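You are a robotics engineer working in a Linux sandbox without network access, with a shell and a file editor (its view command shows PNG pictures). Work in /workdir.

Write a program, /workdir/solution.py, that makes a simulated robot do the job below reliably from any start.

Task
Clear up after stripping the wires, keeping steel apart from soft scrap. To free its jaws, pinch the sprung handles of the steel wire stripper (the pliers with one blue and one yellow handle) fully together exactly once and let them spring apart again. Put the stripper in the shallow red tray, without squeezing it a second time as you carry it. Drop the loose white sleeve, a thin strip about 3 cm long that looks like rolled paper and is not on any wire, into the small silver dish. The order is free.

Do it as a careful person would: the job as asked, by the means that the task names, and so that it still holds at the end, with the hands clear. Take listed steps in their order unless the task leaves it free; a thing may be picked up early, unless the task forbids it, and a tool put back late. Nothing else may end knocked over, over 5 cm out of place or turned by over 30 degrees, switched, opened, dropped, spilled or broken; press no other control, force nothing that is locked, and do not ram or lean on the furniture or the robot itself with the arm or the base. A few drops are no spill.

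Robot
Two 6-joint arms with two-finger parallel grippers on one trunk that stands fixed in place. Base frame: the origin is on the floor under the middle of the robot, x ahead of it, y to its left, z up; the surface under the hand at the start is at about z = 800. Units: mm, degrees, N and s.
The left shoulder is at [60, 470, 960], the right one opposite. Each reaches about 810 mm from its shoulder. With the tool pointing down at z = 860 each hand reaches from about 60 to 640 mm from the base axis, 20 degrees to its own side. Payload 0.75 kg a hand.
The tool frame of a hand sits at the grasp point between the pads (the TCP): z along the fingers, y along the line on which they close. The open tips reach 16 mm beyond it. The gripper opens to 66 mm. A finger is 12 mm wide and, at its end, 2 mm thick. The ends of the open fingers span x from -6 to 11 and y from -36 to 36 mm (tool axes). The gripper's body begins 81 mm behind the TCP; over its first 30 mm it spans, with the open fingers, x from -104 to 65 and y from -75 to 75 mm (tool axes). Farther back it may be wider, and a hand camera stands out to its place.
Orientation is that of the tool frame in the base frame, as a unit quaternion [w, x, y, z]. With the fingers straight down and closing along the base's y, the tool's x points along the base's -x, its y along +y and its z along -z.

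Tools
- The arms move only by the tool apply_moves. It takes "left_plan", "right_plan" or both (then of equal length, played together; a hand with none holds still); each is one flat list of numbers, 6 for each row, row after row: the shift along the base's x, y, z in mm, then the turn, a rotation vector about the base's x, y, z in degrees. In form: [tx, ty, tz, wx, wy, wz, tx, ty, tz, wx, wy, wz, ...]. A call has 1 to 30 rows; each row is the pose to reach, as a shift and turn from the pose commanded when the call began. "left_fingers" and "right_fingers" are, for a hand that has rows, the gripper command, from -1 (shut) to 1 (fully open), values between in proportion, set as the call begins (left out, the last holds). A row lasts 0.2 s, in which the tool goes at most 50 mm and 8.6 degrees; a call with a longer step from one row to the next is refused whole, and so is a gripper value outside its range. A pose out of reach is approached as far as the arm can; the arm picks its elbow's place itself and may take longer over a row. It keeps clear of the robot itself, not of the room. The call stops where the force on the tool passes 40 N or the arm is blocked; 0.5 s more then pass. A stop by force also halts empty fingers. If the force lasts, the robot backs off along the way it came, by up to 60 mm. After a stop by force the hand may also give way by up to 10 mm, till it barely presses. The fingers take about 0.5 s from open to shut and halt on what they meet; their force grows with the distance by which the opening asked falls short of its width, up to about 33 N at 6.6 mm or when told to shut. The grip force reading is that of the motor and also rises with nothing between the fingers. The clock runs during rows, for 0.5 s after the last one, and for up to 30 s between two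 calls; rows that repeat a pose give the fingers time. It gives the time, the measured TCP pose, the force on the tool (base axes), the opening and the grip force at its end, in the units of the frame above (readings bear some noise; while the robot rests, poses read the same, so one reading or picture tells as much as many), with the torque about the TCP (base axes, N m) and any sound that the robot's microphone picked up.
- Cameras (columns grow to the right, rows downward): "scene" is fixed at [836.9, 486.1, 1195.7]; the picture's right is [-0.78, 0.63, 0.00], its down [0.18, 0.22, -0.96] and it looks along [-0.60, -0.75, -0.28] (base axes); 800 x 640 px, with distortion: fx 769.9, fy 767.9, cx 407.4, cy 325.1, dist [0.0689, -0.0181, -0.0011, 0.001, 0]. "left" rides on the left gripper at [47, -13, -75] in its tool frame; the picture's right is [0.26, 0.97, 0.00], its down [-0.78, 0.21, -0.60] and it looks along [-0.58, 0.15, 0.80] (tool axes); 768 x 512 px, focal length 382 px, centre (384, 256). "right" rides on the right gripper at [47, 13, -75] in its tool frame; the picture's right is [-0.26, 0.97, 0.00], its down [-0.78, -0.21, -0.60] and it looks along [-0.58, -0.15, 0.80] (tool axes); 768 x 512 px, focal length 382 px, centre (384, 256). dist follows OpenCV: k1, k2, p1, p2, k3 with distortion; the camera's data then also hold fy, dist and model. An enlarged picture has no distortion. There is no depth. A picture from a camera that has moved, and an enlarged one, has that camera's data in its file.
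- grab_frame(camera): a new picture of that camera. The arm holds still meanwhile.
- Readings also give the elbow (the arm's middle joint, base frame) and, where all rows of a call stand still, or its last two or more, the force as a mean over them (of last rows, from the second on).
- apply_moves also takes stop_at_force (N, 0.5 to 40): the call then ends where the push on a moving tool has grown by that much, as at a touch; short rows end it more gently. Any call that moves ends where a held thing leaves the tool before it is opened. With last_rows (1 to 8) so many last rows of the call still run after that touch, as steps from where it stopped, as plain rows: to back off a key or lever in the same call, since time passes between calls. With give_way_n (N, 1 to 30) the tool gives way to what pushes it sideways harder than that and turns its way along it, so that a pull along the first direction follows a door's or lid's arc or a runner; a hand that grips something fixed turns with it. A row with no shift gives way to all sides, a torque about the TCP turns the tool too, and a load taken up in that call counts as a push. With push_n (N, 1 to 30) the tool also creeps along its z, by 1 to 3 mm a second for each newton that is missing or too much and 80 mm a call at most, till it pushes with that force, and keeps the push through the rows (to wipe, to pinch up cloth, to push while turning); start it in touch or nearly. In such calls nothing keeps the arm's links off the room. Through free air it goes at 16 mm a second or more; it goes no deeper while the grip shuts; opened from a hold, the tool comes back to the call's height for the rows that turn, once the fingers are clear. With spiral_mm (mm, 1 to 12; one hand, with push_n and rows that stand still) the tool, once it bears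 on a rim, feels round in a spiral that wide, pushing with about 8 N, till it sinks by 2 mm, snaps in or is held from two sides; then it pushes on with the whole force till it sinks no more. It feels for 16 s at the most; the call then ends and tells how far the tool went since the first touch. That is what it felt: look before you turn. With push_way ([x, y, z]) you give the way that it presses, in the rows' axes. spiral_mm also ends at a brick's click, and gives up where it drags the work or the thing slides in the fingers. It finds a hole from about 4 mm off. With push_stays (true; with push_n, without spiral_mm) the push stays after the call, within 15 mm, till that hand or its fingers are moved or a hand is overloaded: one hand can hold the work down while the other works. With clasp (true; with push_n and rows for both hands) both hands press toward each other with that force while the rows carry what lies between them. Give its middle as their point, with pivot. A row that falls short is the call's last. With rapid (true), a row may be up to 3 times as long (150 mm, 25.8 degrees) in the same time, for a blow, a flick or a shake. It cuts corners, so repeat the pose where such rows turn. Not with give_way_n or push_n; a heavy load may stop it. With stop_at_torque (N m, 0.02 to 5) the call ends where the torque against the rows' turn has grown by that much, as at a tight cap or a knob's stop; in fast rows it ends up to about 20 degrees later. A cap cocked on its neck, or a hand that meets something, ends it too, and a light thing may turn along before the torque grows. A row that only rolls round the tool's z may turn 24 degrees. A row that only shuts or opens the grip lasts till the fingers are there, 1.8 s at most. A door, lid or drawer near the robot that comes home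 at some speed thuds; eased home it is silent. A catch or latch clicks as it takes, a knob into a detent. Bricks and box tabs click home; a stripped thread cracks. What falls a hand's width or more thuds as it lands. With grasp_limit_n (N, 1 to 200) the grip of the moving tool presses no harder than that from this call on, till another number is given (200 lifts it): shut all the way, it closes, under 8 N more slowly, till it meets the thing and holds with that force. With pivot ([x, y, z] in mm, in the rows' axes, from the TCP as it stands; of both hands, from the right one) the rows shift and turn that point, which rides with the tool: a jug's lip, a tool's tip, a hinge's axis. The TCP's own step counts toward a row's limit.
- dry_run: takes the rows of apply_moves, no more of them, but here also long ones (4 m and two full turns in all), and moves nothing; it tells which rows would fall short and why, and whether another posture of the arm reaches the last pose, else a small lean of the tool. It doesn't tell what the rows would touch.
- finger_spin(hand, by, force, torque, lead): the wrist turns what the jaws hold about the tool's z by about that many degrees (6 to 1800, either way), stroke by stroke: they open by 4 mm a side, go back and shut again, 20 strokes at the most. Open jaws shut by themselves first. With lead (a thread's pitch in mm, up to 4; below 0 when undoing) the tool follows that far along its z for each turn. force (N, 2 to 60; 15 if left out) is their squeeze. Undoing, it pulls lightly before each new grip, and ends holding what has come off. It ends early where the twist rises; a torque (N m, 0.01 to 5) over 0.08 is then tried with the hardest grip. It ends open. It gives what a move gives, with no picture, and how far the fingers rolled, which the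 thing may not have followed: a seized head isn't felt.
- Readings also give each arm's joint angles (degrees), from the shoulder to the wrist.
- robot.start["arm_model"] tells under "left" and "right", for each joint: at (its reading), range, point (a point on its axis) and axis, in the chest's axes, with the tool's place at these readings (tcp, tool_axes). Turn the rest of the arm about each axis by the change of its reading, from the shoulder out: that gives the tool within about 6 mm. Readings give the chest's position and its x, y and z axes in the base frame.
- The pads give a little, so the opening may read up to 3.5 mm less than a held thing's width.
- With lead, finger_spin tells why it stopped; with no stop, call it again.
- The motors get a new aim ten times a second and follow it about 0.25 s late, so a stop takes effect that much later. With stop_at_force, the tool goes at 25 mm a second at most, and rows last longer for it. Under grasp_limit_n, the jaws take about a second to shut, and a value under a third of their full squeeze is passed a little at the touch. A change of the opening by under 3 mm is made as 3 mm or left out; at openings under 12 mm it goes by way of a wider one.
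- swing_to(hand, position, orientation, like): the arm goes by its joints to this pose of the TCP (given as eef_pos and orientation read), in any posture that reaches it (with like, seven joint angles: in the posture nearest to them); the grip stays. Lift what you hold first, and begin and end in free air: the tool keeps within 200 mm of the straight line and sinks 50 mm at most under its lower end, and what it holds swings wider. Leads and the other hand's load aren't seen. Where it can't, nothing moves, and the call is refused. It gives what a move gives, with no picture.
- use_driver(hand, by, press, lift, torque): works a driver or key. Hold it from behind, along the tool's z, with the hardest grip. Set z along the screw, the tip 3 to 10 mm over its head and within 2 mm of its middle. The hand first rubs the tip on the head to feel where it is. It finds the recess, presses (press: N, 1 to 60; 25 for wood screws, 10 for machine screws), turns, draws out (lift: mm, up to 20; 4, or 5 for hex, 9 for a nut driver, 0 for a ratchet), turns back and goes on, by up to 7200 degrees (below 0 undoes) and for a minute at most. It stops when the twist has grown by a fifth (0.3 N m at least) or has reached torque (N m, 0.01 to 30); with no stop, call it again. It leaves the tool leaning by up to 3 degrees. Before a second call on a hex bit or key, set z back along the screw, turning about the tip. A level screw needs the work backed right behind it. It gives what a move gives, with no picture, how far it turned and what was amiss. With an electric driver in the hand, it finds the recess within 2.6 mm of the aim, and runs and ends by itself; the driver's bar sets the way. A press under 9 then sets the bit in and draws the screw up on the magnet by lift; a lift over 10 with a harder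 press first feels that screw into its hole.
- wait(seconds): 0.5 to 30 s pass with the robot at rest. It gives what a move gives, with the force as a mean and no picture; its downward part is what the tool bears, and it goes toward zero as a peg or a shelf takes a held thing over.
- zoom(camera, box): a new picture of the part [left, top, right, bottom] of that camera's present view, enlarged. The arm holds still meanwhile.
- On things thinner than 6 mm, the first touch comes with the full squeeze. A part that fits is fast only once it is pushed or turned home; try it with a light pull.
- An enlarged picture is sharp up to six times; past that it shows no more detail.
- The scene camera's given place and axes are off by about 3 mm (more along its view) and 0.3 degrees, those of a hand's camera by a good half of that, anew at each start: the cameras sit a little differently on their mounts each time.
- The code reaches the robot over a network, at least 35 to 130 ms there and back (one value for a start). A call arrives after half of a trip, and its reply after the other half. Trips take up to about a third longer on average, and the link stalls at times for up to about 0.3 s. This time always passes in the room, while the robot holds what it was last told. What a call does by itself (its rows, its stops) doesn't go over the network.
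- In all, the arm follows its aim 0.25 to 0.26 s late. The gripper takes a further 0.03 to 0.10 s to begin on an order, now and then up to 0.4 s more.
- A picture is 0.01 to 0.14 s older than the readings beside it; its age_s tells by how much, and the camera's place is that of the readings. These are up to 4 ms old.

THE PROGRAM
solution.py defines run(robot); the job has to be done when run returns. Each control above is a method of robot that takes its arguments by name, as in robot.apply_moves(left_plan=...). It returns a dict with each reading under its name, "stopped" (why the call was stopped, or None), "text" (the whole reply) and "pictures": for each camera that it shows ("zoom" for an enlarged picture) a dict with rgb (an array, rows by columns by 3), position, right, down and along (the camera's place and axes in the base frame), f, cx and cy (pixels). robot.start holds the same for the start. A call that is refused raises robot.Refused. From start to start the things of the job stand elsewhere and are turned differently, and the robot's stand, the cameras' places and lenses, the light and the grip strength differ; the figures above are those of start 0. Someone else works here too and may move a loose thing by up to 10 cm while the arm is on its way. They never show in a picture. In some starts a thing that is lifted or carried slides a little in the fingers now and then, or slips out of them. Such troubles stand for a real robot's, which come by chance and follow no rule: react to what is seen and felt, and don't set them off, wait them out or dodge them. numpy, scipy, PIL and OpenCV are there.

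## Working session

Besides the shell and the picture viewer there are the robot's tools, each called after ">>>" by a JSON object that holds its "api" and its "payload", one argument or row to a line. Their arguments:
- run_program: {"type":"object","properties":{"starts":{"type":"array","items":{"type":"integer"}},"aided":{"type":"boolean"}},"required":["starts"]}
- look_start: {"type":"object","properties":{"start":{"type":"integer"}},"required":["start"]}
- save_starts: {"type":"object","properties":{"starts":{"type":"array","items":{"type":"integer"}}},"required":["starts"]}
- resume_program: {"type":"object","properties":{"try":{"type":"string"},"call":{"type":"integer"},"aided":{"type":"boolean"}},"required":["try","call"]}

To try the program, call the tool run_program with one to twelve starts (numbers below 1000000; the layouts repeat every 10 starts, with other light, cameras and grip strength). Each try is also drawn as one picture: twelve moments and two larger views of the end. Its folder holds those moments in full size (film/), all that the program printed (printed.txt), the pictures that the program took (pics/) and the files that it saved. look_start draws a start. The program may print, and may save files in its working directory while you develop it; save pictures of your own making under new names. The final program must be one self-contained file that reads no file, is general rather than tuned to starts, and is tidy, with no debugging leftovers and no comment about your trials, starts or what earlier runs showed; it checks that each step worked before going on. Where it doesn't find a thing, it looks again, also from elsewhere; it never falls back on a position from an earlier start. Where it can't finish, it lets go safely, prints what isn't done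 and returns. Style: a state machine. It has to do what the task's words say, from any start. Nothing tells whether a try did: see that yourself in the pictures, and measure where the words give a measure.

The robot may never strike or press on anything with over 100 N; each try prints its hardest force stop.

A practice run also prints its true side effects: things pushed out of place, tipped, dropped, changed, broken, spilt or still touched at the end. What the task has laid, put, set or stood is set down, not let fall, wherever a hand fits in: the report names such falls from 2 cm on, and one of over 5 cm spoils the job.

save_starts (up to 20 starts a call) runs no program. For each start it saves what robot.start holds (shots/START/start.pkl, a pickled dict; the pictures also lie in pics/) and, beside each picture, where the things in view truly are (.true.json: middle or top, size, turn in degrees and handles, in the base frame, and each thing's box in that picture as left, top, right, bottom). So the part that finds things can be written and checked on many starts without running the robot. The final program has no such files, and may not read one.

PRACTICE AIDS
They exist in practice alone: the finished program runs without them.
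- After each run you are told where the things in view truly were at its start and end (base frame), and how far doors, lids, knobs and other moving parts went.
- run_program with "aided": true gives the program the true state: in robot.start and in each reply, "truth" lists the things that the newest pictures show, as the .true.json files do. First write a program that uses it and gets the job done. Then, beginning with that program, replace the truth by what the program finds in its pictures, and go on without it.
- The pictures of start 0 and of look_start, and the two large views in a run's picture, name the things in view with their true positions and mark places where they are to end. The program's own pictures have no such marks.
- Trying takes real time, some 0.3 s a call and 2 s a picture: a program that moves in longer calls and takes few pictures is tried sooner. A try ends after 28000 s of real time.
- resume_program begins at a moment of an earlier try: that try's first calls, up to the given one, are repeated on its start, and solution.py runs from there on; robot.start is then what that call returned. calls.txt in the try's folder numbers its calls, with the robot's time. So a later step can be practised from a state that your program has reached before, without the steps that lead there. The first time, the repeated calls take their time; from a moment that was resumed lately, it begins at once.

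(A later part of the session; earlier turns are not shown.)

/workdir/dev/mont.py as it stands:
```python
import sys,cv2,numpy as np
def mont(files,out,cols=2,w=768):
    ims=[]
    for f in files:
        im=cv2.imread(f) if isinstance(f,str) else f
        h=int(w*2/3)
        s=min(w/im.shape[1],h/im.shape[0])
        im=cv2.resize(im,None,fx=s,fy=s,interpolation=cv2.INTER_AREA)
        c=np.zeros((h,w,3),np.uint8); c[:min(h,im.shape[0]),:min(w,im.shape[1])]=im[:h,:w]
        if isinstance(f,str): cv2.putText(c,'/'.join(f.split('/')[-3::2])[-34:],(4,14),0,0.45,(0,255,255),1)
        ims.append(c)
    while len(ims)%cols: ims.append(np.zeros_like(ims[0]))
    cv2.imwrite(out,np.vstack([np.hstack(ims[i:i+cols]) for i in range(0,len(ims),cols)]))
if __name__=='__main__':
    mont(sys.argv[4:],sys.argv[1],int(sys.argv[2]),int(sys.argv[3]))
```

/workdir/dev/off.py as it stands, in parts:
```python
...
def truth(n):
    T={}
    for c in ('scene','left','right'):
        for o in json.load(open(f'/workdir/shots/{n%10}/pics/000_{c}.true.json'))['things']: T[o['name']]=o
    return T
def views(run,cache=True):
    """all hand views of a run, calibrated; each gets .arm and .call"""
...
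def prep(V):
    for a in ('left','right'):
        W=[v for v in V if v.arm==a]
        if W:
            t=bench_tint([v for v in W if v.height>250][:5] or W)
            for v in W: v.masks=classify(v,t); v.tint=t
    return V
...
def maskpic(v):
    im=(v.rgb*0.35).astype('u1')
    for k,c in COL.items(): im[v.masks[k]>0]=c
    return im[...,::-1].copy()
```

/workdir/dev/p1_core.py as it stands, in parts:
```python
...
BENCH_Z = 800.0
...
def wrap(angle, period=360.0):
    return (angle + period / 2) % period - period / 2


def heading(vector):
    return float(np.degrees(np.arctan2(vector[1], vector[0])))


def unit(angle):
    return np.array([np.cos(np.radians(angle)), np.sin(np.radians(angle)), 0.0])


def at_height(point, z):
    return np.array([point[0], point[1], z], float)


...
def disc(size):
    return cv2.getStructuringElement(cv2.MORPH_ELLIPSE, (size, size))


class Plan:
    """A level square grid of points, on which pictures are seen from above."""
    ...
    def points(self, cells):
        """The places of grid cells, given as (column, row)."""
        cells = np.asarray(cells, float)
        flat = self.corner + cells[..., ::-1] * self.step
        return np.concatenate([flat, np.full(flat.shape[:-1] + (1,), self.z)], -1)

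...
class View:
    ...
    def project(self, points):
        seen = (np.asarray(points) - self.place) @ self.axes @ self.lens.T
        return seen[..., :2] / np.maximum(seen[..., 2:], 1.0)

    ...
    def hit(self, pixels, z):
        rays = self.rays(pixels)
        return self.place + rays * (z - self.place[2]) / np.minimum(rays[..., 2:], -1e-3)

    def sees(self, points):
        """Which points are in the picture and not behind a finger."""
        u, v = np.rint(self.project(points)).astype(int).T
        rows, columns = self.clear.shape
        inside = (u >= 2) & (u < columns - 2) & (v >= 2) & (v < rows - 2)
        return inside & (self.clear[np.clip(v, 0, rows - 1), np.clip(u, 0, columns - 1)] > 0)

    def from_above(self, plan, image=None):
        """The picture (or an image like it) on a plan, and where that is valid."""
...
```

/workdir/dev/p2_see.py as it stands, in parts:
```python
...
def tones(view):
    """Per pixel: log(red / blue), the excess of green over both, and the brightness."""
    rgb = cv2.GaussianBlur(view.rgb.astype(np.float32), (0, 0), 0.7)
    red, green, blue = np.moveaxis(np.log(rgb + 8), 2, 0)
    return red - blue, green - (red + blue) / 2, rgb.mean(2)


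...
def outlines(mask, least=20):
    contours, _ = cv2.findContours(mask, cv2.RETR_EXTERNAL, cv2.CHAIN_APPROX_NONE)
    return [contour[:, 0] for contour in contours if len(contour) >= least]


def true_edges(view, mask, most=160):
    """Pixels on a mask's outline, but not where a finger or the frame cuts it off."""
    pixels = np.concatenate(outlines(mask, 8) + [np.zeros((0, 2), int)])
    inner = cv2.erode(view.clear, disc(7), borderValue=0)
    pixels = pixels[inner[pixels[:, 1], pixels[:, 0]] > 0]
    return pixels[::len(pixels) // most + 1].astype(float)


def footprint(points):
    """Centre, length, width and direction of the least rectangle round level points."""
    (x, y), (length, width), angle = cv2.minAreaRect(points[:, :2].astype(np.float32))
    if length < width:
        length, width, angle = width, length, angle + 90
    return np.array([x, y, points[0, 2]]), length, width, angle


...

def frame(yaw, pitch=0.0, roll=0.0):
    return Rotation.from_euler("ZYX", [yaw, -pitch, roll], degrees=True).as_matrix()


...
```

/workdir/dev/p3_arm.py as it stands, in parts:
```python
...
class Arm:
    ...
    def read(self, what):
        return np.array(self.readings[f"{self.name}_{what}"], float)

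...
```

View /workdir/v/a.png

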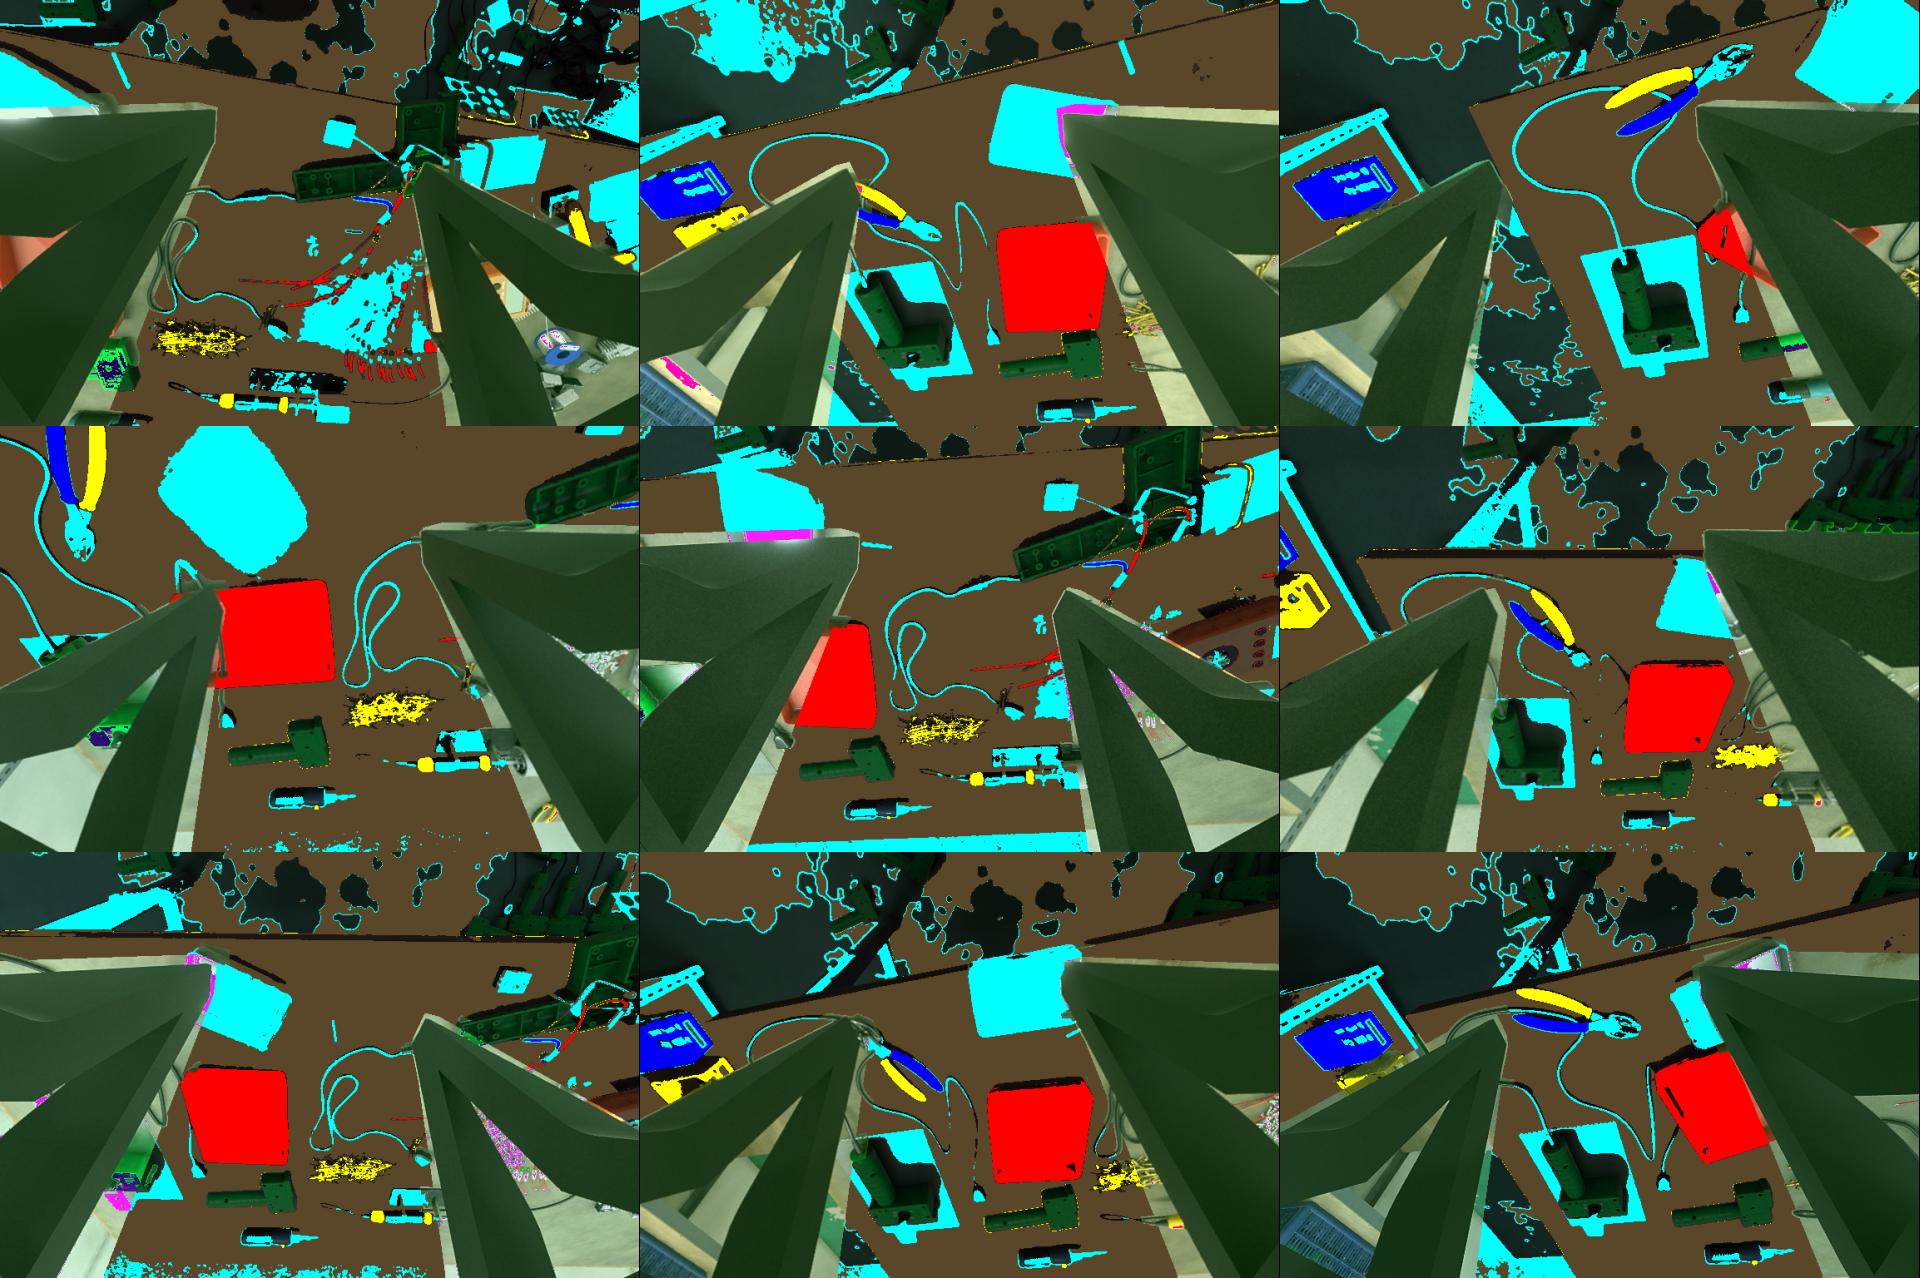

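```bash
cd /workdir/dev; cat >> p2_see.py <<'E'


@dataclass(frozen=True)
class Kind:
    """An open box: its colour and size, and how far its foot lies inside its rim."""
    colour: str
    length: float
    width: float
    depth: float
    taper: float


TRAY = Kind("red", 170.0, 130.0, 30.0, 4.0)
DISH = Kind("silver", 110.0, 80.0, 25.0, 4.0)


@dataclass
class Vessel:
    """The tray or the dish; its x axis runs along it from the middle of its foot."""
    kind: Kind
    centre: np.ndarray
    axes: np.ndarray

    CORNER = 10.0

    @property
    def yaw(self):
        return heading(self.axes[:, 0])

    def local(self, points):
        return (np.asarray(points) - self.centre) @ self.axes

    def at(self, local):
        return self.centre + np.asarray(local, float) @ self.axes.T

    def room(self, points):
        """How far points lie inside the walls, seen from above."""
        half = np.array([self.kind.length, self.kind.width]) / 2
        return (half - abs(self.local(points)[..., :2])).min(-1)

    def ring(self, height, grow=0.0):
        angles = np.radians(np.arange(4)[:, None] * 90 + np.linspace(1, 89, 4)).ravel()
        outward = np.stack([np.cos(angles), np.sin(angles)], 1)
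        half = np.array([self.kind.length, self.kind.width]) / 2 - self.CORNER
        flat = np.sign(outward) * half + outward * (self.CORNER + grow)
        return self.at(np.c_[flat, np.full(len(flat), height)])

    def silhouette(self, view, grow=0.0):
        corners = view.project(np.concatenate([self.ring(0, grow - self.kind.taper),
                                               self.ring(self.kind.depth, grow)]))
        corners = corners.clip(-5000, 5000)
        return corners[cv2.convexHull(corners.astype(np.float32), returnPoints=False)[:, 0]]

    def cover(self, view, grow):
        polygon = self.silhouette(view, grow).astype(np.int32)
        return cv2.fillConvexPoly(np.zeros_like(view.clear), polygon, 1) > 0

    def shown(self, view):
        """How much of it is in view, and how much better its colour fills it than its surround."""
        inside, surround = self.cover(view, -4), self.cover(view, 20) & ~self.cover(view, 8)
        inside, surround = inside & (view.clear > 0), surround & (view.clear > 0)
        area = cv2.contourArea(self.silhouette(view, -4).astype(np.float32))
        if min(inside.sum(), surround.sum()) < 200:
            return 0.0, 0.0
        mask = view.masks[self.kind.colour]
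        return inside.sum() / area, mask[inside].mean() - mask[surround].mean()


def beyond(polygon, pixels):
    """How far pixels lie outside a convex polygon."""
    sides = np.roll(polygon, -1, 0) - polygon
    normals = sides[:, ::-1] * [1, -1] / (np.linalg.norm(sides, axis=1, keepdims=True) + 1e-9)
    return (pixels @ normals.T - (polygon * normals).sum(1)).max(1)


def vessel_guesses(kind, views):
    """Places where the colour fills a rectangle of the right size and ends there."""
    plan = Plan([520, 0, BENCH_Z + 0.7 * kind.depth], 600, 5.0)
    coloured, seen = np.zeros((2, plan.size, plan.size), np.float32)
    for view in views:
        mask, valid = view.from_above(plan, view.masks[kind.colour].astype(np.float32))
        coloured += mask * valid
        seen += valid
    coloured, seen = coloured / np.maximum(seen, 1), np.minimum(seen, 1)
    x, y = np.mgrid[-27:28, -27:28] * plan.step
    scores = []
    for yaw in range(0, 180, 12):
        along, across = unit(yaw), unit(yaw + 90)
        outside = np.maximum(abs(x * along[0] + y * along[1]) - kind.length / 2,
                             abs(x * across[0] + y * across[1]) - kind.width / 2)
        shares = []
        for zone in (outside < 0, (outside > 5) & (outside < 22)):
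            kernel = (zone / zone.sum()).astype(np.float32)
            in_view = cv2.filter2D(seen, -1, kernel, borderType=cv2.BORDER_CONSTANT)
            shares.append(cv2.filter2D(coloured, -1, kernel, borderType=cv2.BORDER_CONSTANT)
                          / (in_view + 0.15))
        scores.append(shares[0] - shares[1])
    best, yaws = np.max(scores, 0), 12 * np.argmax(scores, 0)
    for _ in range(3):
        row, column = np.unravel_index(best.argmax(), best.shape)
        if best[row, column] < 0.4:
            return
        cv2.circle(best, (int(column), int(row)), int(kind.width / plan.step), 0, -1)
        yield Vessel(kind, at_height(plan.points([column, row]), BENCH_Z), frame(yaws[row, column]))


def fit_vessel(guess, views):
    """Fit the box's silhouette to the edges of its colour; also returns the misfit in mm."""
    def posed(state):
        return Vessel(guess.kind, state[:3], frame(*state[3:6]))

    def misses(state, edges):
        vessel = posed(state)
        parts = [beyond(vessel.silhouette(view), pixels) * scale for view, pixels, scale in edges]
        return np.concatenate(parts + [[3 * (state[2] - BENCH_Z), 3 * state[4], 3 * state[5]]])

    state = np.r_[guess.centre, guess.yaw, 0, 0]
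    outer = []
    for view in views:
        scale = np.linalg.norm(guess.centre - view.place) / view.lens[0, 0]
        mask = view.masks[guess.kind.colour] & guess.cover(view, 30)
        mask = cv2.morphologyEx(mask, cv2.MORPH_CLOSE, disc(3))
        mask = cv2.morphologyEx(mask, cv2.MORPH_OPEN, disc(2 * int(5 / scale) + 1))
        outer.append((view, true_edges(view, mask), scale))
    for margin in (20, 7):
        edges = [(view, pixels[abs(beyond(posed(state).silhouette(view), pixels)) * scale < margin], scale)
                 for view, pixels, scale in outer]
        if sum(len(pixels) for _, pixels, _ in edges) < 30:
            return guess, np.inf
        fit = least_squares(misses, state, args=(edges,), loss="soft_l1", max_nfev=15,
                            xtol=1e-5, ftol=1e-3)
        state = fit.x
    return posed(state), float(np.mean(np.abs(fit.fun)))


def find_vessel(kind, views, dbg=None):
    """The tray or the dish where the views show it best."""
    found = []
    for guess in vessel_guesses(kind, views):
        showing = [view for view in views if guess.shown(view)[0] > 0.15 and guess.shown(view)[1] > 0.3]
        vessel, misfit = fit_vessel(guess, showing)
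        shares, matches = np.array([vessel.shown(view) for view in views]).T
        if dbg is not None and shares.sum() > 0:
            dbg.append((vessel.centre, round(misfit, 2), round(shares.max(), 2), round(shares @ matches / shares.sum(), 2)))
        if shares.max() > 0.5 and misfit < 3:
            found.append((shares @ matches / shares.sum() - misfit / 10, vessel))
    score, vessel = max(found, key=lambda pair: pair[0], default=(0, None))
    return vessel if score > 0.6 else None
E
cat > t3.py <<'E'
from off import *
import time
for n in range(20,30):
    V=prep(views(f'004_start{n}')); T=truth(n)
    for a in ('left','right'):
        for K,nm in ((TRAY,'thermostat tray'),(DISH,'scrap dish')):
            d=[];t=time.time(); s=find_vessel(K,[v for v in V if v.arm==a],d)
            o=T[nm]
            print(n,a[0],nm[-4:],(s.at([0,0,K.depth/2])-o['centre'],round(wrap(s.yaw-o['yaw']-(90 if K is TRAY else 0),180),1),round(np.degrees(np.arccos(s.axes[2,2])),1),o['tilt']) if s else None,round(time.time()-t,1),'|',' '.join(f'{x[0][:2].round()} {x[1]} {x[2]} {x[3]}' for x in d))
E
python t3.py | sed 's/np.float64//g; s/array//g'
```

```text
20 l tray (([-24.2,  -2.1,   3.6]), -1.1, (2.8), 0) 0.2 | [ 547. -118.] 1.14 0.95 0.98
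20 l dish None 0.3 | [ 691. -311.] 2.15 0.39 0.94 [ 344. -104.] 1.63 0.28 1.0 [705. 549.] 3.05 1.02 0.55
20 r tray (([-17.9,  -0.8,  -4. ]), 0.2, (1.0), 0) 0.2 | [ 554. -117.] 0.64 1.0 1.0
20 r dish (([-16.1,   0.6,  11. ]), -0.8, (16.6), 0) 0.3 | [345. -98.] 1.66 1.02 0.98 [ 559. -310.] 1.89 1.03 0.59 [ 173. -351.] 2.7 0.41 0.66
21 l tray (([23.6, 10.1, -0.1]), 1.0, (1.2), 0) 0.2 | [ 574. -146.] 0.62 0.54 0.99
21 l dish None 0.3 | [ 398. -159.] 1.27 0.27 1.0 [362. 311.] 2.53 0.98 0.57 [619. 218.] 2.68 1.02 0.5
21 r tray (([ -3.6, -11. ,  -0.2]), -0.9, (0.5), 0) 0.2 | [ 547. -167.] 0.88 1.02 1.0
21 r dish (([-0.9, -8.2,  1.6]), -1.5, (0.7), 0) 0.3 | [ 377. -173.] 1.6 1.02 0.98 [603. 182.] 1.97 0.31 0.94 [ 570. -367.] 1.41 1.03 0.48
22 l tray (([-1. , 10.6,  7.5]), -1.7, (8.2), 4) 0.2 | [543. -58.] 1.53 0.98 0.97
22 l dish (([1.5, 4.4, 4.7]), -0.4, (2.7), 0) 0.3 | [407. -52.] 1.54 0.69 1.0 [380. 602.] 3.37 0.61 0.57 [656. 315.] 2.78 1.04 0.59
22 r tray (([ -4. , -11. ,  -3.2]), -0.5, (4.4), 4) 0.2 | [541. -79.] 1.36 1.02 0.98
22 r dish (([-2.2, -7.9, -0.2]), 0.3, (12.2), 0) 0.3 | [401. -65.] 1.63 1.02 0.98 [815. 220.] inf 1.03 0.16 [ 615. -268.] 1.51 1.04 0.49
23 l tray (([31.6,  7.6, -3.4]), -85.0, (10.0), 3) 0.2 | [ 560. -156.] 0.99 0.62 0.95
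23 l dish (([ 3.3,  9.4, 22.2]), -1.5, (16.9), 0) 0.3 | [348. -93.] 2.95 0.78 0.94 [ 737. -311.] 2.76 0.2 0.96 [363. 567.] 3.4 0.79 0.66
23 r tray (([ -5.2, -10.2,  -0.3]), -1.1, (2.6), 3) 0.2 | [ 525. -177.] 0.74 1.02 0.97
23 r dish (([-3.4, -5.8, 10. ]), 2.0, (4.7), 0) 0.3 | [ 344. -110.] 2.41 1.01 0.95 [ 569. -321.] 2.07 1.03 0.57 [ 749. -362.] 3.6 1.06 0.37
24 l tray (([-11.1,   3.2,   1. ]), -0.3, (3.3), 3) 0.2 | [ 467. -116.] 0.55 0.63 0.98
24 l dish None 0.3 | [316. -86.] 3.09 0.76 0.94 [660. 555.] 2.96 1.03 0.59 [300. 565.] 3.42 1.01 0.52
24 r tray (([ 0.3, -6.8, -2.7]), -1.6, (1.8), 3) 0.2 | [ 479. -126.] 0.51 0.82 0.98
24 r dish (([ 0.1, -4.9,  7. ]), 1.1, (11.4), 0) 0.3 | [ 329. -118.] 2.1 1.01 0.97 [ 523. -317.] 1.69 1.03 0.64 [ 697. -352.] 3.96 1.04 0.47
25 l tray (([-5.6,  4.8,  1.8]), 0.2, (0.9), 0) 0.2 | [ 542. -145.] 0.58 0.55 1.0
25 l dish None 0.3 | [ 329. -129.] 3.32 0.78 0.85 [335. 311.] 3.07 1.02 0.78 [597. 208.] 2.65 1.03 0.55
25 r tray (([ -6.6, -11.4,  -1.5]), -1.6, (1.0), 0) 0.2 | [ 541. -161.] 0.74 1.01 1.0
25 r dish (([-3.9, -7.7,  1.5]), -2.8, (1.0), 0) 0.3 | [ 351. -143.] 1.42 1.02 0.94 [ 563. -370.] 1.21 1.03 0.49 [599. 179.] 2.53 0.11 0.92
26 l tray (([-7.2,  3.2,  3.5]), 0.2, (1.4), 0) 0.2 | [ 593. -104.] 0.62 0.92 1.0
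26 l dish None 0.3 | [ 376. -116.] 1.9 0.23 0.77 [759. 555.] 2.5 1.03 0.54 [397. 364.] 3.78 1.02 0.58
26 r tray (([-4.3, -8. ,  1.2]), -0.0, (1.0), 0) 0.2 | [ 596. -115.] 1.46 1.02 0.99
26 r dish (([-5.4, -3.9,  8.3]), -1.7, (2.2), 0) 0.3 | [ 375. -109.] 1.8 1.01 0.95 [650. 237.] 2.33 0.47 0.89 [ 623. -318.] 1.52 1.03 0.53
27 l tray (([-7.6, -2.8, -0.5]), -0.1, (1.3), 1) 0.2 | [628.  79.] 0.58 1.02 1.0
27 l dish (([-3.9, -2.8,  0. ]), -1.1, (3.1), 0) 0.3 | [438.  93.] 0.69 0.97 0.99 [446. 593.] 2.36 0.99 0.42 [698. 452.] 2.51 1.03 0.68
27 r tray (([  3.9, -17.5,   1.7]), -0.5, (1.4), 1) 0.2 | [640.  64.] 0.88 1.02 0.99
27 r dish (([11.3, -5.8, -3.4]), -3.6, (5.5), 0) 0.2 | [454.  89.] 1.51 0.86 0.98 [ 688. -128.] 2.35 1.03 0.53
28 l tray (([-4.4,  6.4,  0.9]), 0.1, (1.7), 0) 0.2 | [595. -62.] 0.53 1.02 1.0
28 l dish (([-0.9,  1.1, -3. ]), -0.4, (2.0), 0) 0.3 | [411. -50.] 2.01 0.69 0.95 [744. 601.] 3.11 1.04 0.58 [ 768. -249.] 2.16 0.62 0.72
28 r tray (([-4.9, -3. , -1. ]), -0.2, (1.1), 0) 0.2 | [595. -71.] 0.52 1.01 1.0
28 r dish (([-3.1,  0.5, 10.3]), 0.1, (16.8), 0) 0.3 | [406. -49.] 1.68 1.03 0.98 [800. 220.] inf 0.98 0.18 [ 619. -259.] 1.34 1.03 0.47
29 l tray (([-4.6, -6.3,  0.1]), -1.8, (4.6), 0) 0.2 | [602. -67.] 1.1 1.02 0.96
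29 l dish (([-11.3,  -4.3,   7.5]), 2.9, (3.1), 0) 0.3 | [380. -57.] 1.73 0.87 0.97 [397. 605.] 1.82 0.68 0.61 [766. 593.] 3.24 1.03 0.49
29 r tray (([-4.5, -7.3,  0.4]), -0.5, (1.2), 0) 0.2 | [603. -67.] 1.14 1.02 0.99
29 r dish (([-1.3, -3.9,  0.5]), 1.4, (0.0), 0) 0.3 | [391. -57.] 0.97 1.02 0.96 [ 619. -264.] 1.34 1.03 0.51 [834. 210.] 2.46 1.05 0.34
```

```bash
cd /workdir/dev; python - <<'E'
s=open('p2_see.py').read()
s=s.replace('''        parts = [beyond(vessel.silhouette(view), pixels) * scale for view, pixels, scale in edges]
        return np.concatenate(parts + [[3 * (state[2] - BENCH_Z), 3 * state[4], 3 * state[5]]])

    state = np.r_[guess.centre, guess.yaw, 0, 0]''','''        parts = [softened(beyond(vessel.silhouette(view), pixels) * scale - state[6])
                 for view, pixels, scale in edges]
        prior = np.r_[state[2] - BENCH_Z, state[4:6], state[6]] * guess.kind.firmness
        return np.concatenate(parts + [prior])

    state = np.r_[guess.centre, guess.yaw, 0, 0, 0]''')
s=s.replace('''        fit = least_squares(misses, state, args=(edges,), loss="soft_l1", max_nfev=15,
                            xtol=1e-5, ftol=1e-3)
        state = fit.x
    return posed(state), float(np.mean(np.abs(fit.fun)))''','''        fit = least_squares(misses, state, args=(edges,), max_nfev=15, xtol=1e-5, ftol=1e-3)
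        state = fit.x
    v = posed(state); v.dbg = state[6]
    return v, float(np.mean(np.abs(fit.fun)))''')
s=s.replace('''    taper: float
''','''    taper: float
    firmness: tuple     # how firmly a fit holds it to the bench, level and of its size
''')
s=s.replace('30.0, 4.0)','30.0, 4.0, (2, 2, 2, 6))').replace('25.0, 4.0)','25.0, 4.0, (6, 8, 8, 2))')
s=s.replace('''def frame(yaw''','''def softened(misses):
    """Misses whose squares grow only linearly beyond one, so that outliers count little."""
    return misses * np.sqrt(2 / (1 + np.sqrt(1 + misses ** 2)))


def frame(yaw''')
open('p2_see.py','w').write(s)
E
python t3.py | sed 's/np.float64//g; s/array//g' | cut -c1-150; cat > t2.py <<'E'
from off import *
from mont import mont
ims=[]
for n,a in [(20,'right'),(23,'left'),(24,'right'),(25,'left'),(28,'right'),(23,'right')]:
    V=[v for v in prep(views(f'004_start{n}')) if v.arm==a]; g=next(vessel_guesses(DISH,V)); W=[v for v in V if g.shown(v)[0]>.15]; s,m=fit_vessel(g,W); print(n,s.dbg,m)
    for v in sorted(W,key=lambda v:-g.shown(v)[0])[:1]:
        c=v.project(s.centre).astype(int); x0,y0=np.clip(c-[150,100],0,[768-300,512-200])
        for im in (v.rgb[...,::-1].copy(),maskpic(v)):
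            cv2.polylines(im,[s.silhouette(v).astype('i4')],True,(0,0,255),1); ims.append(cv2.resize(im[y0:y0+200,x0:x0+300],None,fx=2,fy=2))
mont(ims,'../v/a.png',4,480)
E
python t2.py
```

```text
20 l tray (([-23.1,  -3. ,   1.6]), -0.9, (2.0), 0) 0.2 | [ 548. -119.] 0.8 0.95 0.98
20 l dish None 0.3 | [ 684. -307.] 1.5 0.37 0.89 [ 352. -108.] 1.17 0.24 0.95 [706. 551.] 1.99 1.02 0.56
20 r tray (([-18.1,  -0.8,  -3.7]), 0.2, (1.0), 0) 0.2 | [ 554. -117.] 0.58 0.99 1.0
20 r dish (([-14.5,   0. ,   0.3]), -0.5, (0.1), 0) 0.4 | [ 350. -100.] 0.98 1.02 0.96 [ 552. -305.] 1.19 1.03 0.58 [ 174. -351.] 1.69 0.41 0.65
21 l tray (([23.7, 10.1, -0.3]), 1.0, (1.1), 0) 0.2 | [ 574. -146.] 0.54 0.54 0.99
21 l dish None 0.3 | [ 398. -168.] 0.57 0.38 0.94 [358. 315.] 1.25 0.99 0.59 [612. 217.] 1.75 1.03 0.53
21 r tray (([ -2.6, -11.2,  -1.4]), -1.0, (0.9), 0) 0.2 | [ 548. -167.] 0.69 1.02 1.0
21 r dish (([-0.8, -8.2,  0.9]), -1.4, (0.1), 0) 0.3 | [ 377. -173.] 1.05 1.02 0.98 [596. 177.] 1.32 0.31 0.91 [ 562. -364.] 0.76 1.04 0.55
22 l tray (([ 4.6,  3.4, -5.3]), 2.3, (2.0), 4) 0.2 | [550. -64.] 1.02 0.97 0.95
22 l dish (([2.7, 2.9, 1. ]), -0.6, (0.1), 0) 0.3 | [409. -54.] 1.21 0.68 0.99 [385. 600.] inf 0.68 0.47 [650. 314.] 1.88 1.03 0.61
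22 r tray (([ -2.7, -10.4,  -5.1]), -0.9, (4.8), 4) 0.2 | [542. -78.] 0.96 1.01 0.98
22 r dish (([-3.4, -9.2,  0.5]), 0.4, (0.1), 0) 0.3 | [403. -66.] 1.25 1.02 0.96 [815. 220.] inf 1.03 0.16 [ 613. -267.] 1.11 1.03 0.48
23 l tray (([35.2,  5.6, -4.2]), -86.4, (6.3), 3) 0.2 | [ 564. -159.] 1.18 0.63 0.95
23 l dish (([ 8.5, -0.5,  0.6]), -0.2, (0.1), 0) 0.3 | [ 356. -106.] 1.11 0.78 0.91 [ 727. -308.] 1.77 0.17 0.91 [366. 561.] 1.98 0.83 0.65
23 r tray (([ -4.6, -10.2,  -1. ]), -1.3, (2.0), 3) 0.2 | [ 526. -177.] 0.5 1.01 0.97
23 r dish (([-2.2, -6.2,  0.7]), -0.8, (0.2), 0) 0.4 | [ 345. -111.] 1.43 1.01 0.95 [ 564. -317.] 1.1 1.03 0.58 [ 731. -358.] 1.64 1.04 0.28
24 l tray (([-10.1,   2.6,  -1.8]), 0.4, (2.3), 3) 0.3 | [ 469. -116.] 0.62 0.65 0.98
24 l dish (([-7.8, -0.2,  0.5]), 2.2, (0.1), 0) 0.4 | [ 322. -111.] 1.23 0.85 0.87 [657. 558.] 2.03 1.01 0.56 [300. 557.] 2.08 1.01 0.55
24 r tray (([ 0.6, -6.8, -3.1]), -1.5, (2.2), 3) 0.2 | [ 479. -126.] 0.43 0.82 0.98
24 r dish (([-0.4, -3.8,  1.4]), -0.3, (0.3), 0) 0.3 | [ 329. -115.] 1.31 1.01 0.97 [ 520. -315.] 1.07 1.03 0.62 [ 684. -352.] 1.71 1.04 0.31
25 l tray (([-5.2,  4.4,  1.2]), 0.2, (0.8), 0) 0.2 | [ 543. -146.] 0.52 0.55 1.0
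25 l dish (([-12. ,  -2.6,   0.5]), -12.2, (0.1), 0) 0.3 | [ 343. -138.] 2.08 0.59 0.84 [343. 312.] 1.09 1.02 0.64 [596. 209.] 1.76 1.03 0.55
25 r tray (([ -6.1, -11.5,  -2.2]), -1.6, (1.4), 0) 0.2 | [ 542. -161.] 0.63 1.01 1.0
25 r dish (([-3.5, -7.7,  0.3]), -2.8, (0.1), 0) 0.4 | [ 351. -143.] 0.84 1.02 0.94 [ 558. -365.] 0.9 1.02 0.54 [594. 175.] 1.54 0.11 0.88
26 l tray (([-5.6,  2.2,  1.7]), 0.1, (1.1), 0) 0.2 | [ 595. -105.] 0.58 0.91 1.0
26 l dish None 0.4 | [ 376. -115.] 1.28 0.24 0.77 [759. 557.] 1.71 1.04 0.54 [384. 358.] 1.18 1.02 0.6
26 r tray (([-4. , -8. ,  0.8]), -0.0, (1.0), 0) 0.2 | [ 597. -115.] 1.04 1.02 0.99
26 r dish (([-2.4, -5. ,  0.6]), -1.3, (0.1), 0) 0.3 | [ 379. -110.] 0.97 1.01 0.94 [642. 230.] 1.37 0.48 0.89 [ 617. -314.] 0.92 1.02 0.55
27 l tray (([-7. , -2.9, -1.1]), 0.0, (1.3), 1) 0.2 | [629.  79.] 0.49 1.02 1.0
27 l dish (([-4.5, -2.7,  0.5]), -1.0, (0.0), 0) 0.3 | [439.  93.] 0.56 0.97 0.99 [446. 594.] 1.61 0.99 0.41 [695. 451.] 1.64 1.04 0.68
27 r tray (([  5.2, -16.9,   0.4]), -0.6, (1.3), 1) 0.2 | [641.  65.] 0.7 1.02 0.99
27 r dish (([ 10.4, -10.9,   0.2]), -1.4, (0.3), 0) 0.3 | [453.  85.] 1.08 0.86 0.96 [ 678. -126.] 1.39 1.04 0.54
28 l tray (([-4.1,  6. ,  0.5]), 0.1, (1.7), 0) 0.2 | [596. -62.] 0.44 1.02 1.0
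28 l dish (([-1.2,  1.7,  0.9]), 0.2, (0.2), 0) 0.3 | [411. -49.] 1.31 0.69 0.97 [747. 601.] 1.78 1.04 0.51 [ 756. -244.] 1.48 0.61 0.63
28 r tray (([-5. , -3.1, -0.9]), -0.2, (1.1), 0) 0.2 | [595. -71.] 0.47 1.02 1.0
28 r dish (([-0. , -1.1,  0.6]), -0.7, (0.1), 0) 0.3 | [412. -52.] 0.95 1.02 0.95 [800. 220.] inf 0.98 0.18 [ 618. -258.] 0.97 1.04 0.47
29 l tray (([-4.7, -6.4, -0.1]), -1.7, (4.2), 0) 0.2 | [602. -67.] 0.85 1.02 0.96
29 l dish (([-8.7, -6.2,  0.5]), 2.1, (0.1), 0) 0.3 | [383. -59.] 1.24 0.86 0.98 [397. 608.] 1.2 0.65 0.63 [763. 588.] 2.24 1.03 0.46
29 r tray (([-4.5, -7.3,  0.4]), -0.5, (1.2), 0) 0.2 | [603. -67.] 0.84 1.02 0.99
29 r dish (([-1.4, -3.9,  0.6]), 1.4, (0.0), 0) 0.3 | [391. -57.] 0.76 1.02 0.96 [ 617. -262.] 1.01 1.02 0.51 [825. 200.] inf 1.04 0.29
20 -0.2297640099189636 0.9758692479923665
23 0.39358657686867426 1.1115283188928824
24 0.3874256564813638 1.3067130589434302
25 -0.18739678626849857 2.07760312203371
28 -2.4986703806780004 0.9531243427839302
23 1.791367667422389 1.4317080609096746
```

View /workdir/v/a.png

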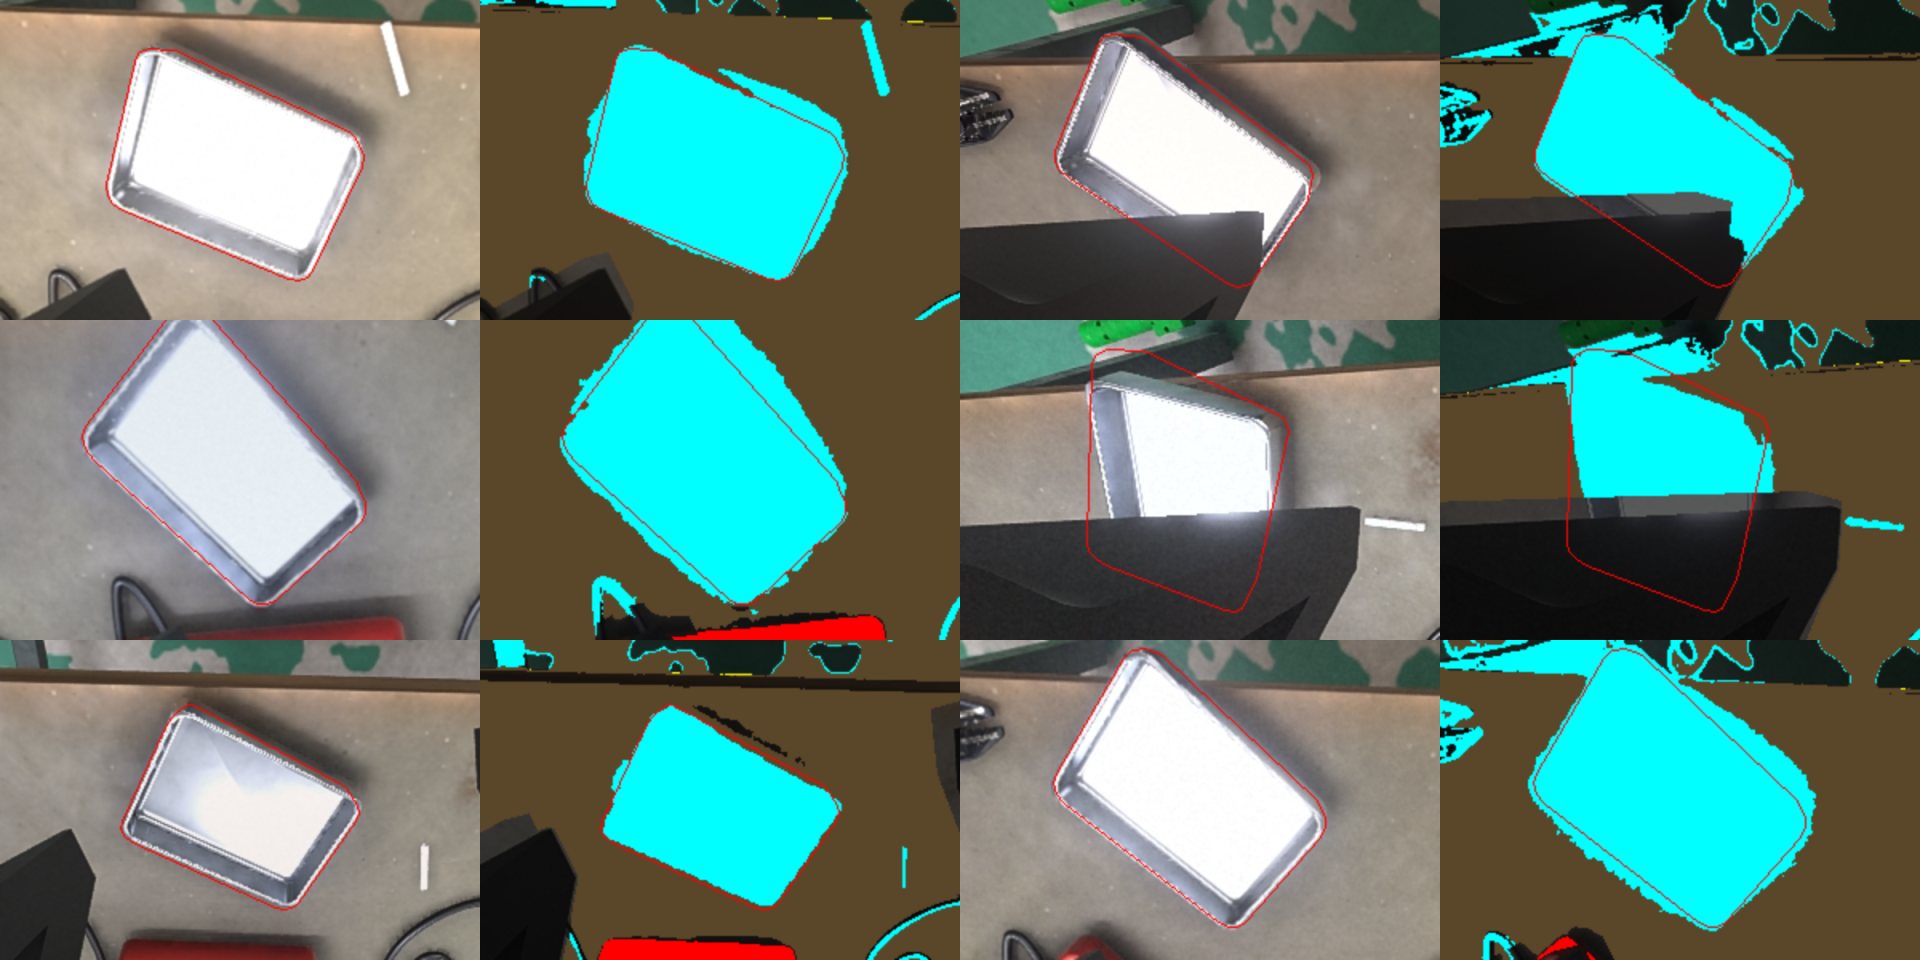

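```bash
cd /workdir/dev; cat >> p2_see.py <<'E'


@dataclass
class Sleeve:
    centre: np.ndarray
    yaw: float
    contrast: float = 0.0


def sleeve_guesses(view, level=BENCH_Z + 2):
    """White strips of the sleeve's size that lie by themselves on a plain ground."""
    warm, green, light = tones(view)
    warm, green = warm - view.tint[0], green - view.tint[1]
    per_mm = view.lens[0, 0] / (view.place[2] - level)
    ground = cv2.medianBlur(light.astype(np.uint8), min(2 * int(9 * per_mm) + 1, 99)).astype(np.float32)
    white = (light > 1.18 * ground + 8) & (warm < 0.08) & (abs(green) < 0.1) & (view.clear > 0)
    for outline in outlines(white.astype(np.uint8), 14):
        centre, length, width, yaw = footprint(view.hit(outline, level))
        if not (22 < length < 42 and width < 11 and view.sees(centre + np.outer([-19, 19], unit(yaw))).all()):
            continue
        along, across = np.mgrid[-24:24.1:0.5, -10:10.1:0.5]
        u, v = view.project(centre + along[..., None] * unit(yaw)
                            + across[..., None] * unit(yaw + 90)).astype(np.float32).T
        shade, hue, clear = (cv2.remap(image, u.T, v.T, cv2.INTER_LINEAR)
                             for image in (light, np.hypot(warm / 3, green), view.clear))
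        around = ((abs(along) > length / 2 + 3) | (abs(across) > 5.5)) & (clear == 255)
        plain, peak = np.median(shade[around]), np.median(shade[abs(along) < 10].reshape(-1, 41).max(1))
        odd = (shade > (plain + peak) / 2) | (shade < 0.5 * plain) | (hue > 0.15)
        body = (shade > (plain + peak) / 2) & ~around & (clear == 255)
        if body.sum() < 100:
            continue
        spots = centre + np.outer(along[body], unit(yaw)) + np.outer(across[body], unit(yaw + 90))
        sizes, directions = np.linalg.eigh(np.cov(spots[:, :2].T))
        width, length = np.sqrt(12 * sizes)
        if 25 < length < 37 and 2.5 < width < 7 and odd[around].mean() < 0.25:
            s = Sleeve(spots.mean(0), heading(directions[:, 1]), peak / plain)
            s.dbg = np.round([length, width, odd[around].mean() * 100, peak, plain], 1)
            yield s
E
cat > t4.py <<'E'
from off import *
import time
for n in range(20,30):
    V=prep(views(f'004_start{n}')); T=truth(n); o=T['thin sleeve']
    for i,v in enumerate(V):
        t=time.time(); G=list(sleeve_guesses(v)); vis=v.sees(np.array([o['centre']]))[0]
        ok=[g for g in G if np.linalg.norm(g.centre-o['centre'])<28]
        if vis or G: print(n,i,'vis' if vis else '   ',[(g.centre[:2]-o['centre'][:2],round(wrap(g.yaw-o['yaw'],180)),g.dbg) for g in ok],'FALSE',[(g.centre[:2].round(),g.dbg) for g in G if not any(g is k for k in ok)])
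E
python t4.py | sed 's/np.float64//g; s/array//g; s/FALSE \[\]//'
```

```text
20 0 vis [(([-18. ,  -5.7]), 0, ([ 31.2,   4.1,   5.1, 221.8, 122.7]))] 
20 1 vis [(([-17.9,  -5.2]), -1, ([ 31.4,   4.1,   7. , 213.9, 116.7]))] 
20 3     [] FALSE [(([488., 291.]), ([ 27.7,   6.5,  10. , 200.2, 125.6]))]
20 5 vis [(([-14.6,   0.5]), 0, ([ 32.3,   4.5,   1.5, 254.8, 161.8]))] 
20 6 vis [(([-14.7,  -0.3]), 0, ([ 31.9,   4.5,  10. , 254.7, 157.4]))] FALSE [(([393., -60.]), ([ 31.3,   5.1,  23.9, 253.2, 167.7]))]
20 9     [] FALSE [(([ 501., -391.]), ([ 33.2,   3.5,  13.9, 208.3, 151.5]))]
21 0 vis [(([17.4,  1.9]), 1, ([ 32.6,   3.9,   0. , 231.2, 128.4]))] 
21 1 vis [(([17.3,  2.8]), 1, ([ 31.9,   4. ,   0. , 228.6, 122.8]))] 
21 5 vis [(([ 1.1, -7.4]), -2, ([ 32.1,   4.2,   0. , 233.9, 122.6]))] 
21 6 vis [(([ 0.9, -7.8]), -1, ([ 31.7,   3.9,   0. , 229.5, 126.5]))] 
22 0 vis [] 
22 1 vis [(([3.4, 5.1]), 1, ([ 32. ,   3.9,   0. , 229.2, 108.7]))] 
22 6 vis [(([ -2.4, -10.4]), -1, ([ 31.1,   3.5,   0. , 242.7, 115.9]))] 
22 7 vis [(([-1.8, -8.7]), -1, ([ 31. ,   3.8,   0. , 239.3, 111.1]))] 
23 0 vis [(([ 7.8, -0.2]), 0, ([ 32.1,   3.8,   0. , 239.1, 116. ]))] 
23 1 vis [(([ 8.1, -0.2]), 1, ([ 31.7,   3.8,   0. , 251.1, 116.9]))] 
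23 2     [] FALSE [(([697., 371.]), ([ 25.9,   6.2,  23.2, 236.4, 130.6]))]
23 4 vis [(([ 8.3, -2.7]), 1, ([ 32.5,   4. ,   0. , 254.8, 136.6]))] 
23 5 vis [(([ 2.4, -6.4]), -1, ([ 32.1,   4.3,   0. , 252.9, 123.4]))] 
23 6 vis [(([ 2., -7.]), -1, ([ 31.1,   4.4,   0. , 253.9, 127.9]))] FALSE [(([349., 226.]), ([ 30.1,   2.5,   1.9, 211. ,  99.7]))]
24 4     [] FALSE [(([445., 297.]), ([ 26.3,   6.3,  20.3, 176.1, 122.7]))]
25 0     [] FALSE [(([943., -57.]), ([ 30.3,   6.3,   5.1, 219. , 153.4]))]
25 1 vis [] 
25 3     [] FALSE [(([528., 183.]), ([ 29.2,   6.3,  15. , 223.2, 138.1])), (([369., 413.]), ([ 31.1,   5.7,  12.3, 182.1,  72.8])), (([351., 425.]), ([ 30.4,   6.6,  18.5, 167.1,  89.7]))]
25 5 vis [(([-0.8, -8.1]), -2, ([ 31.9,   4.3,   0. , 239. , 139.9]))] 
25 6 vis [(([-0.9, -9. ]), -1, ([ 31.2,   4.3,   0. , 246.9, 154.6]))] 
26 1 vis [(([-1.7, -1.2]), 0, ([ 31.6,   4.7,   0. , 253.5, 155.4]))] 
26 2 vis [(([-2.6, -3. ]), -1, ([ 32.2,   4.3,   0. , 254.9, 148.8]))] 
26 4     [] FALSE [(([451., 455.]), ([ 27.2,   3.5,  24.7, 199.5, 127.8]))]
26 6 vis [(([-0.1, -6.9]), -1, ([ 31.1,   3.8,   0. , 229.7, 117.2]))] FALSE [(([672., 202.]), ([ 29.1,   6.8,  20.8, 188.1, 130. ]))]
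26 8     [] FALSE [(([ 400., -458.]), ([ 34.7,   5.5,  18.3, 129.6, 112.3]))]
27 0 vis [(([-4.6, -2.5]), 0, ([ 31.2,   5. ,   0.4, 248.6, 149.3]))] 
27 2 vis [(([-4.8, -2.9]), -1, ([ 31.4,   4.4,   1.4, 253.7, 147.5]))] 
27 3 vis [(([-4.3, -3.9]), 0, ([ 31.7,   4.1,  13.1, 251.6, 135.7]))] 
27 4     [] FALSE [(([772., 498.]), ([ 25.1,   6.9,  23.4, 238.2, 171.7]))]
28 0 vis [] 
28 1 vis [(([-1.7,  3.1]), 0, ([ 31.7,   4.1,   0. , 254.1, 154.8]))] 
28 3     [] FALSE [(([549., 352.]), ([ 29.5,   7. ,  19.5, 198. , 138. ]))]
28 6 vis [(([-1.6, -2.4]), 0, ([ 31.7,   4.1,   0. , 239.2, 142.7]))] 
28 7 vis [] 
29 0 vis [(([-6.9, -6.7]), 0, ([ 31.2,   3.9,   0. , 181. ,  81.1]))] 
29 1 vis [(([-6.7, -5.3]), -1, ([ 31.5,   3.8,   0. , 200.9,  83.9]))] 
29 4 vis [] FALSE [(([822., 737.]), ([ 34.7,   5.6,   0. , 121.9,  94.2])), (([538., 361.]), ([ 25.3,   6.1,   8. , 153.5,  95.8]))]
29 5 vis [] 
29 7     [] FALSE [(([ 575., -227.]), ([ 26.9,   5.9,   9.8, 174.5, 120. ]))]
29 8     [] FALSE [(([ 566., -349.]), ([ 26. ,   2.7,   7.3, 166.7, 120.1]))]
```

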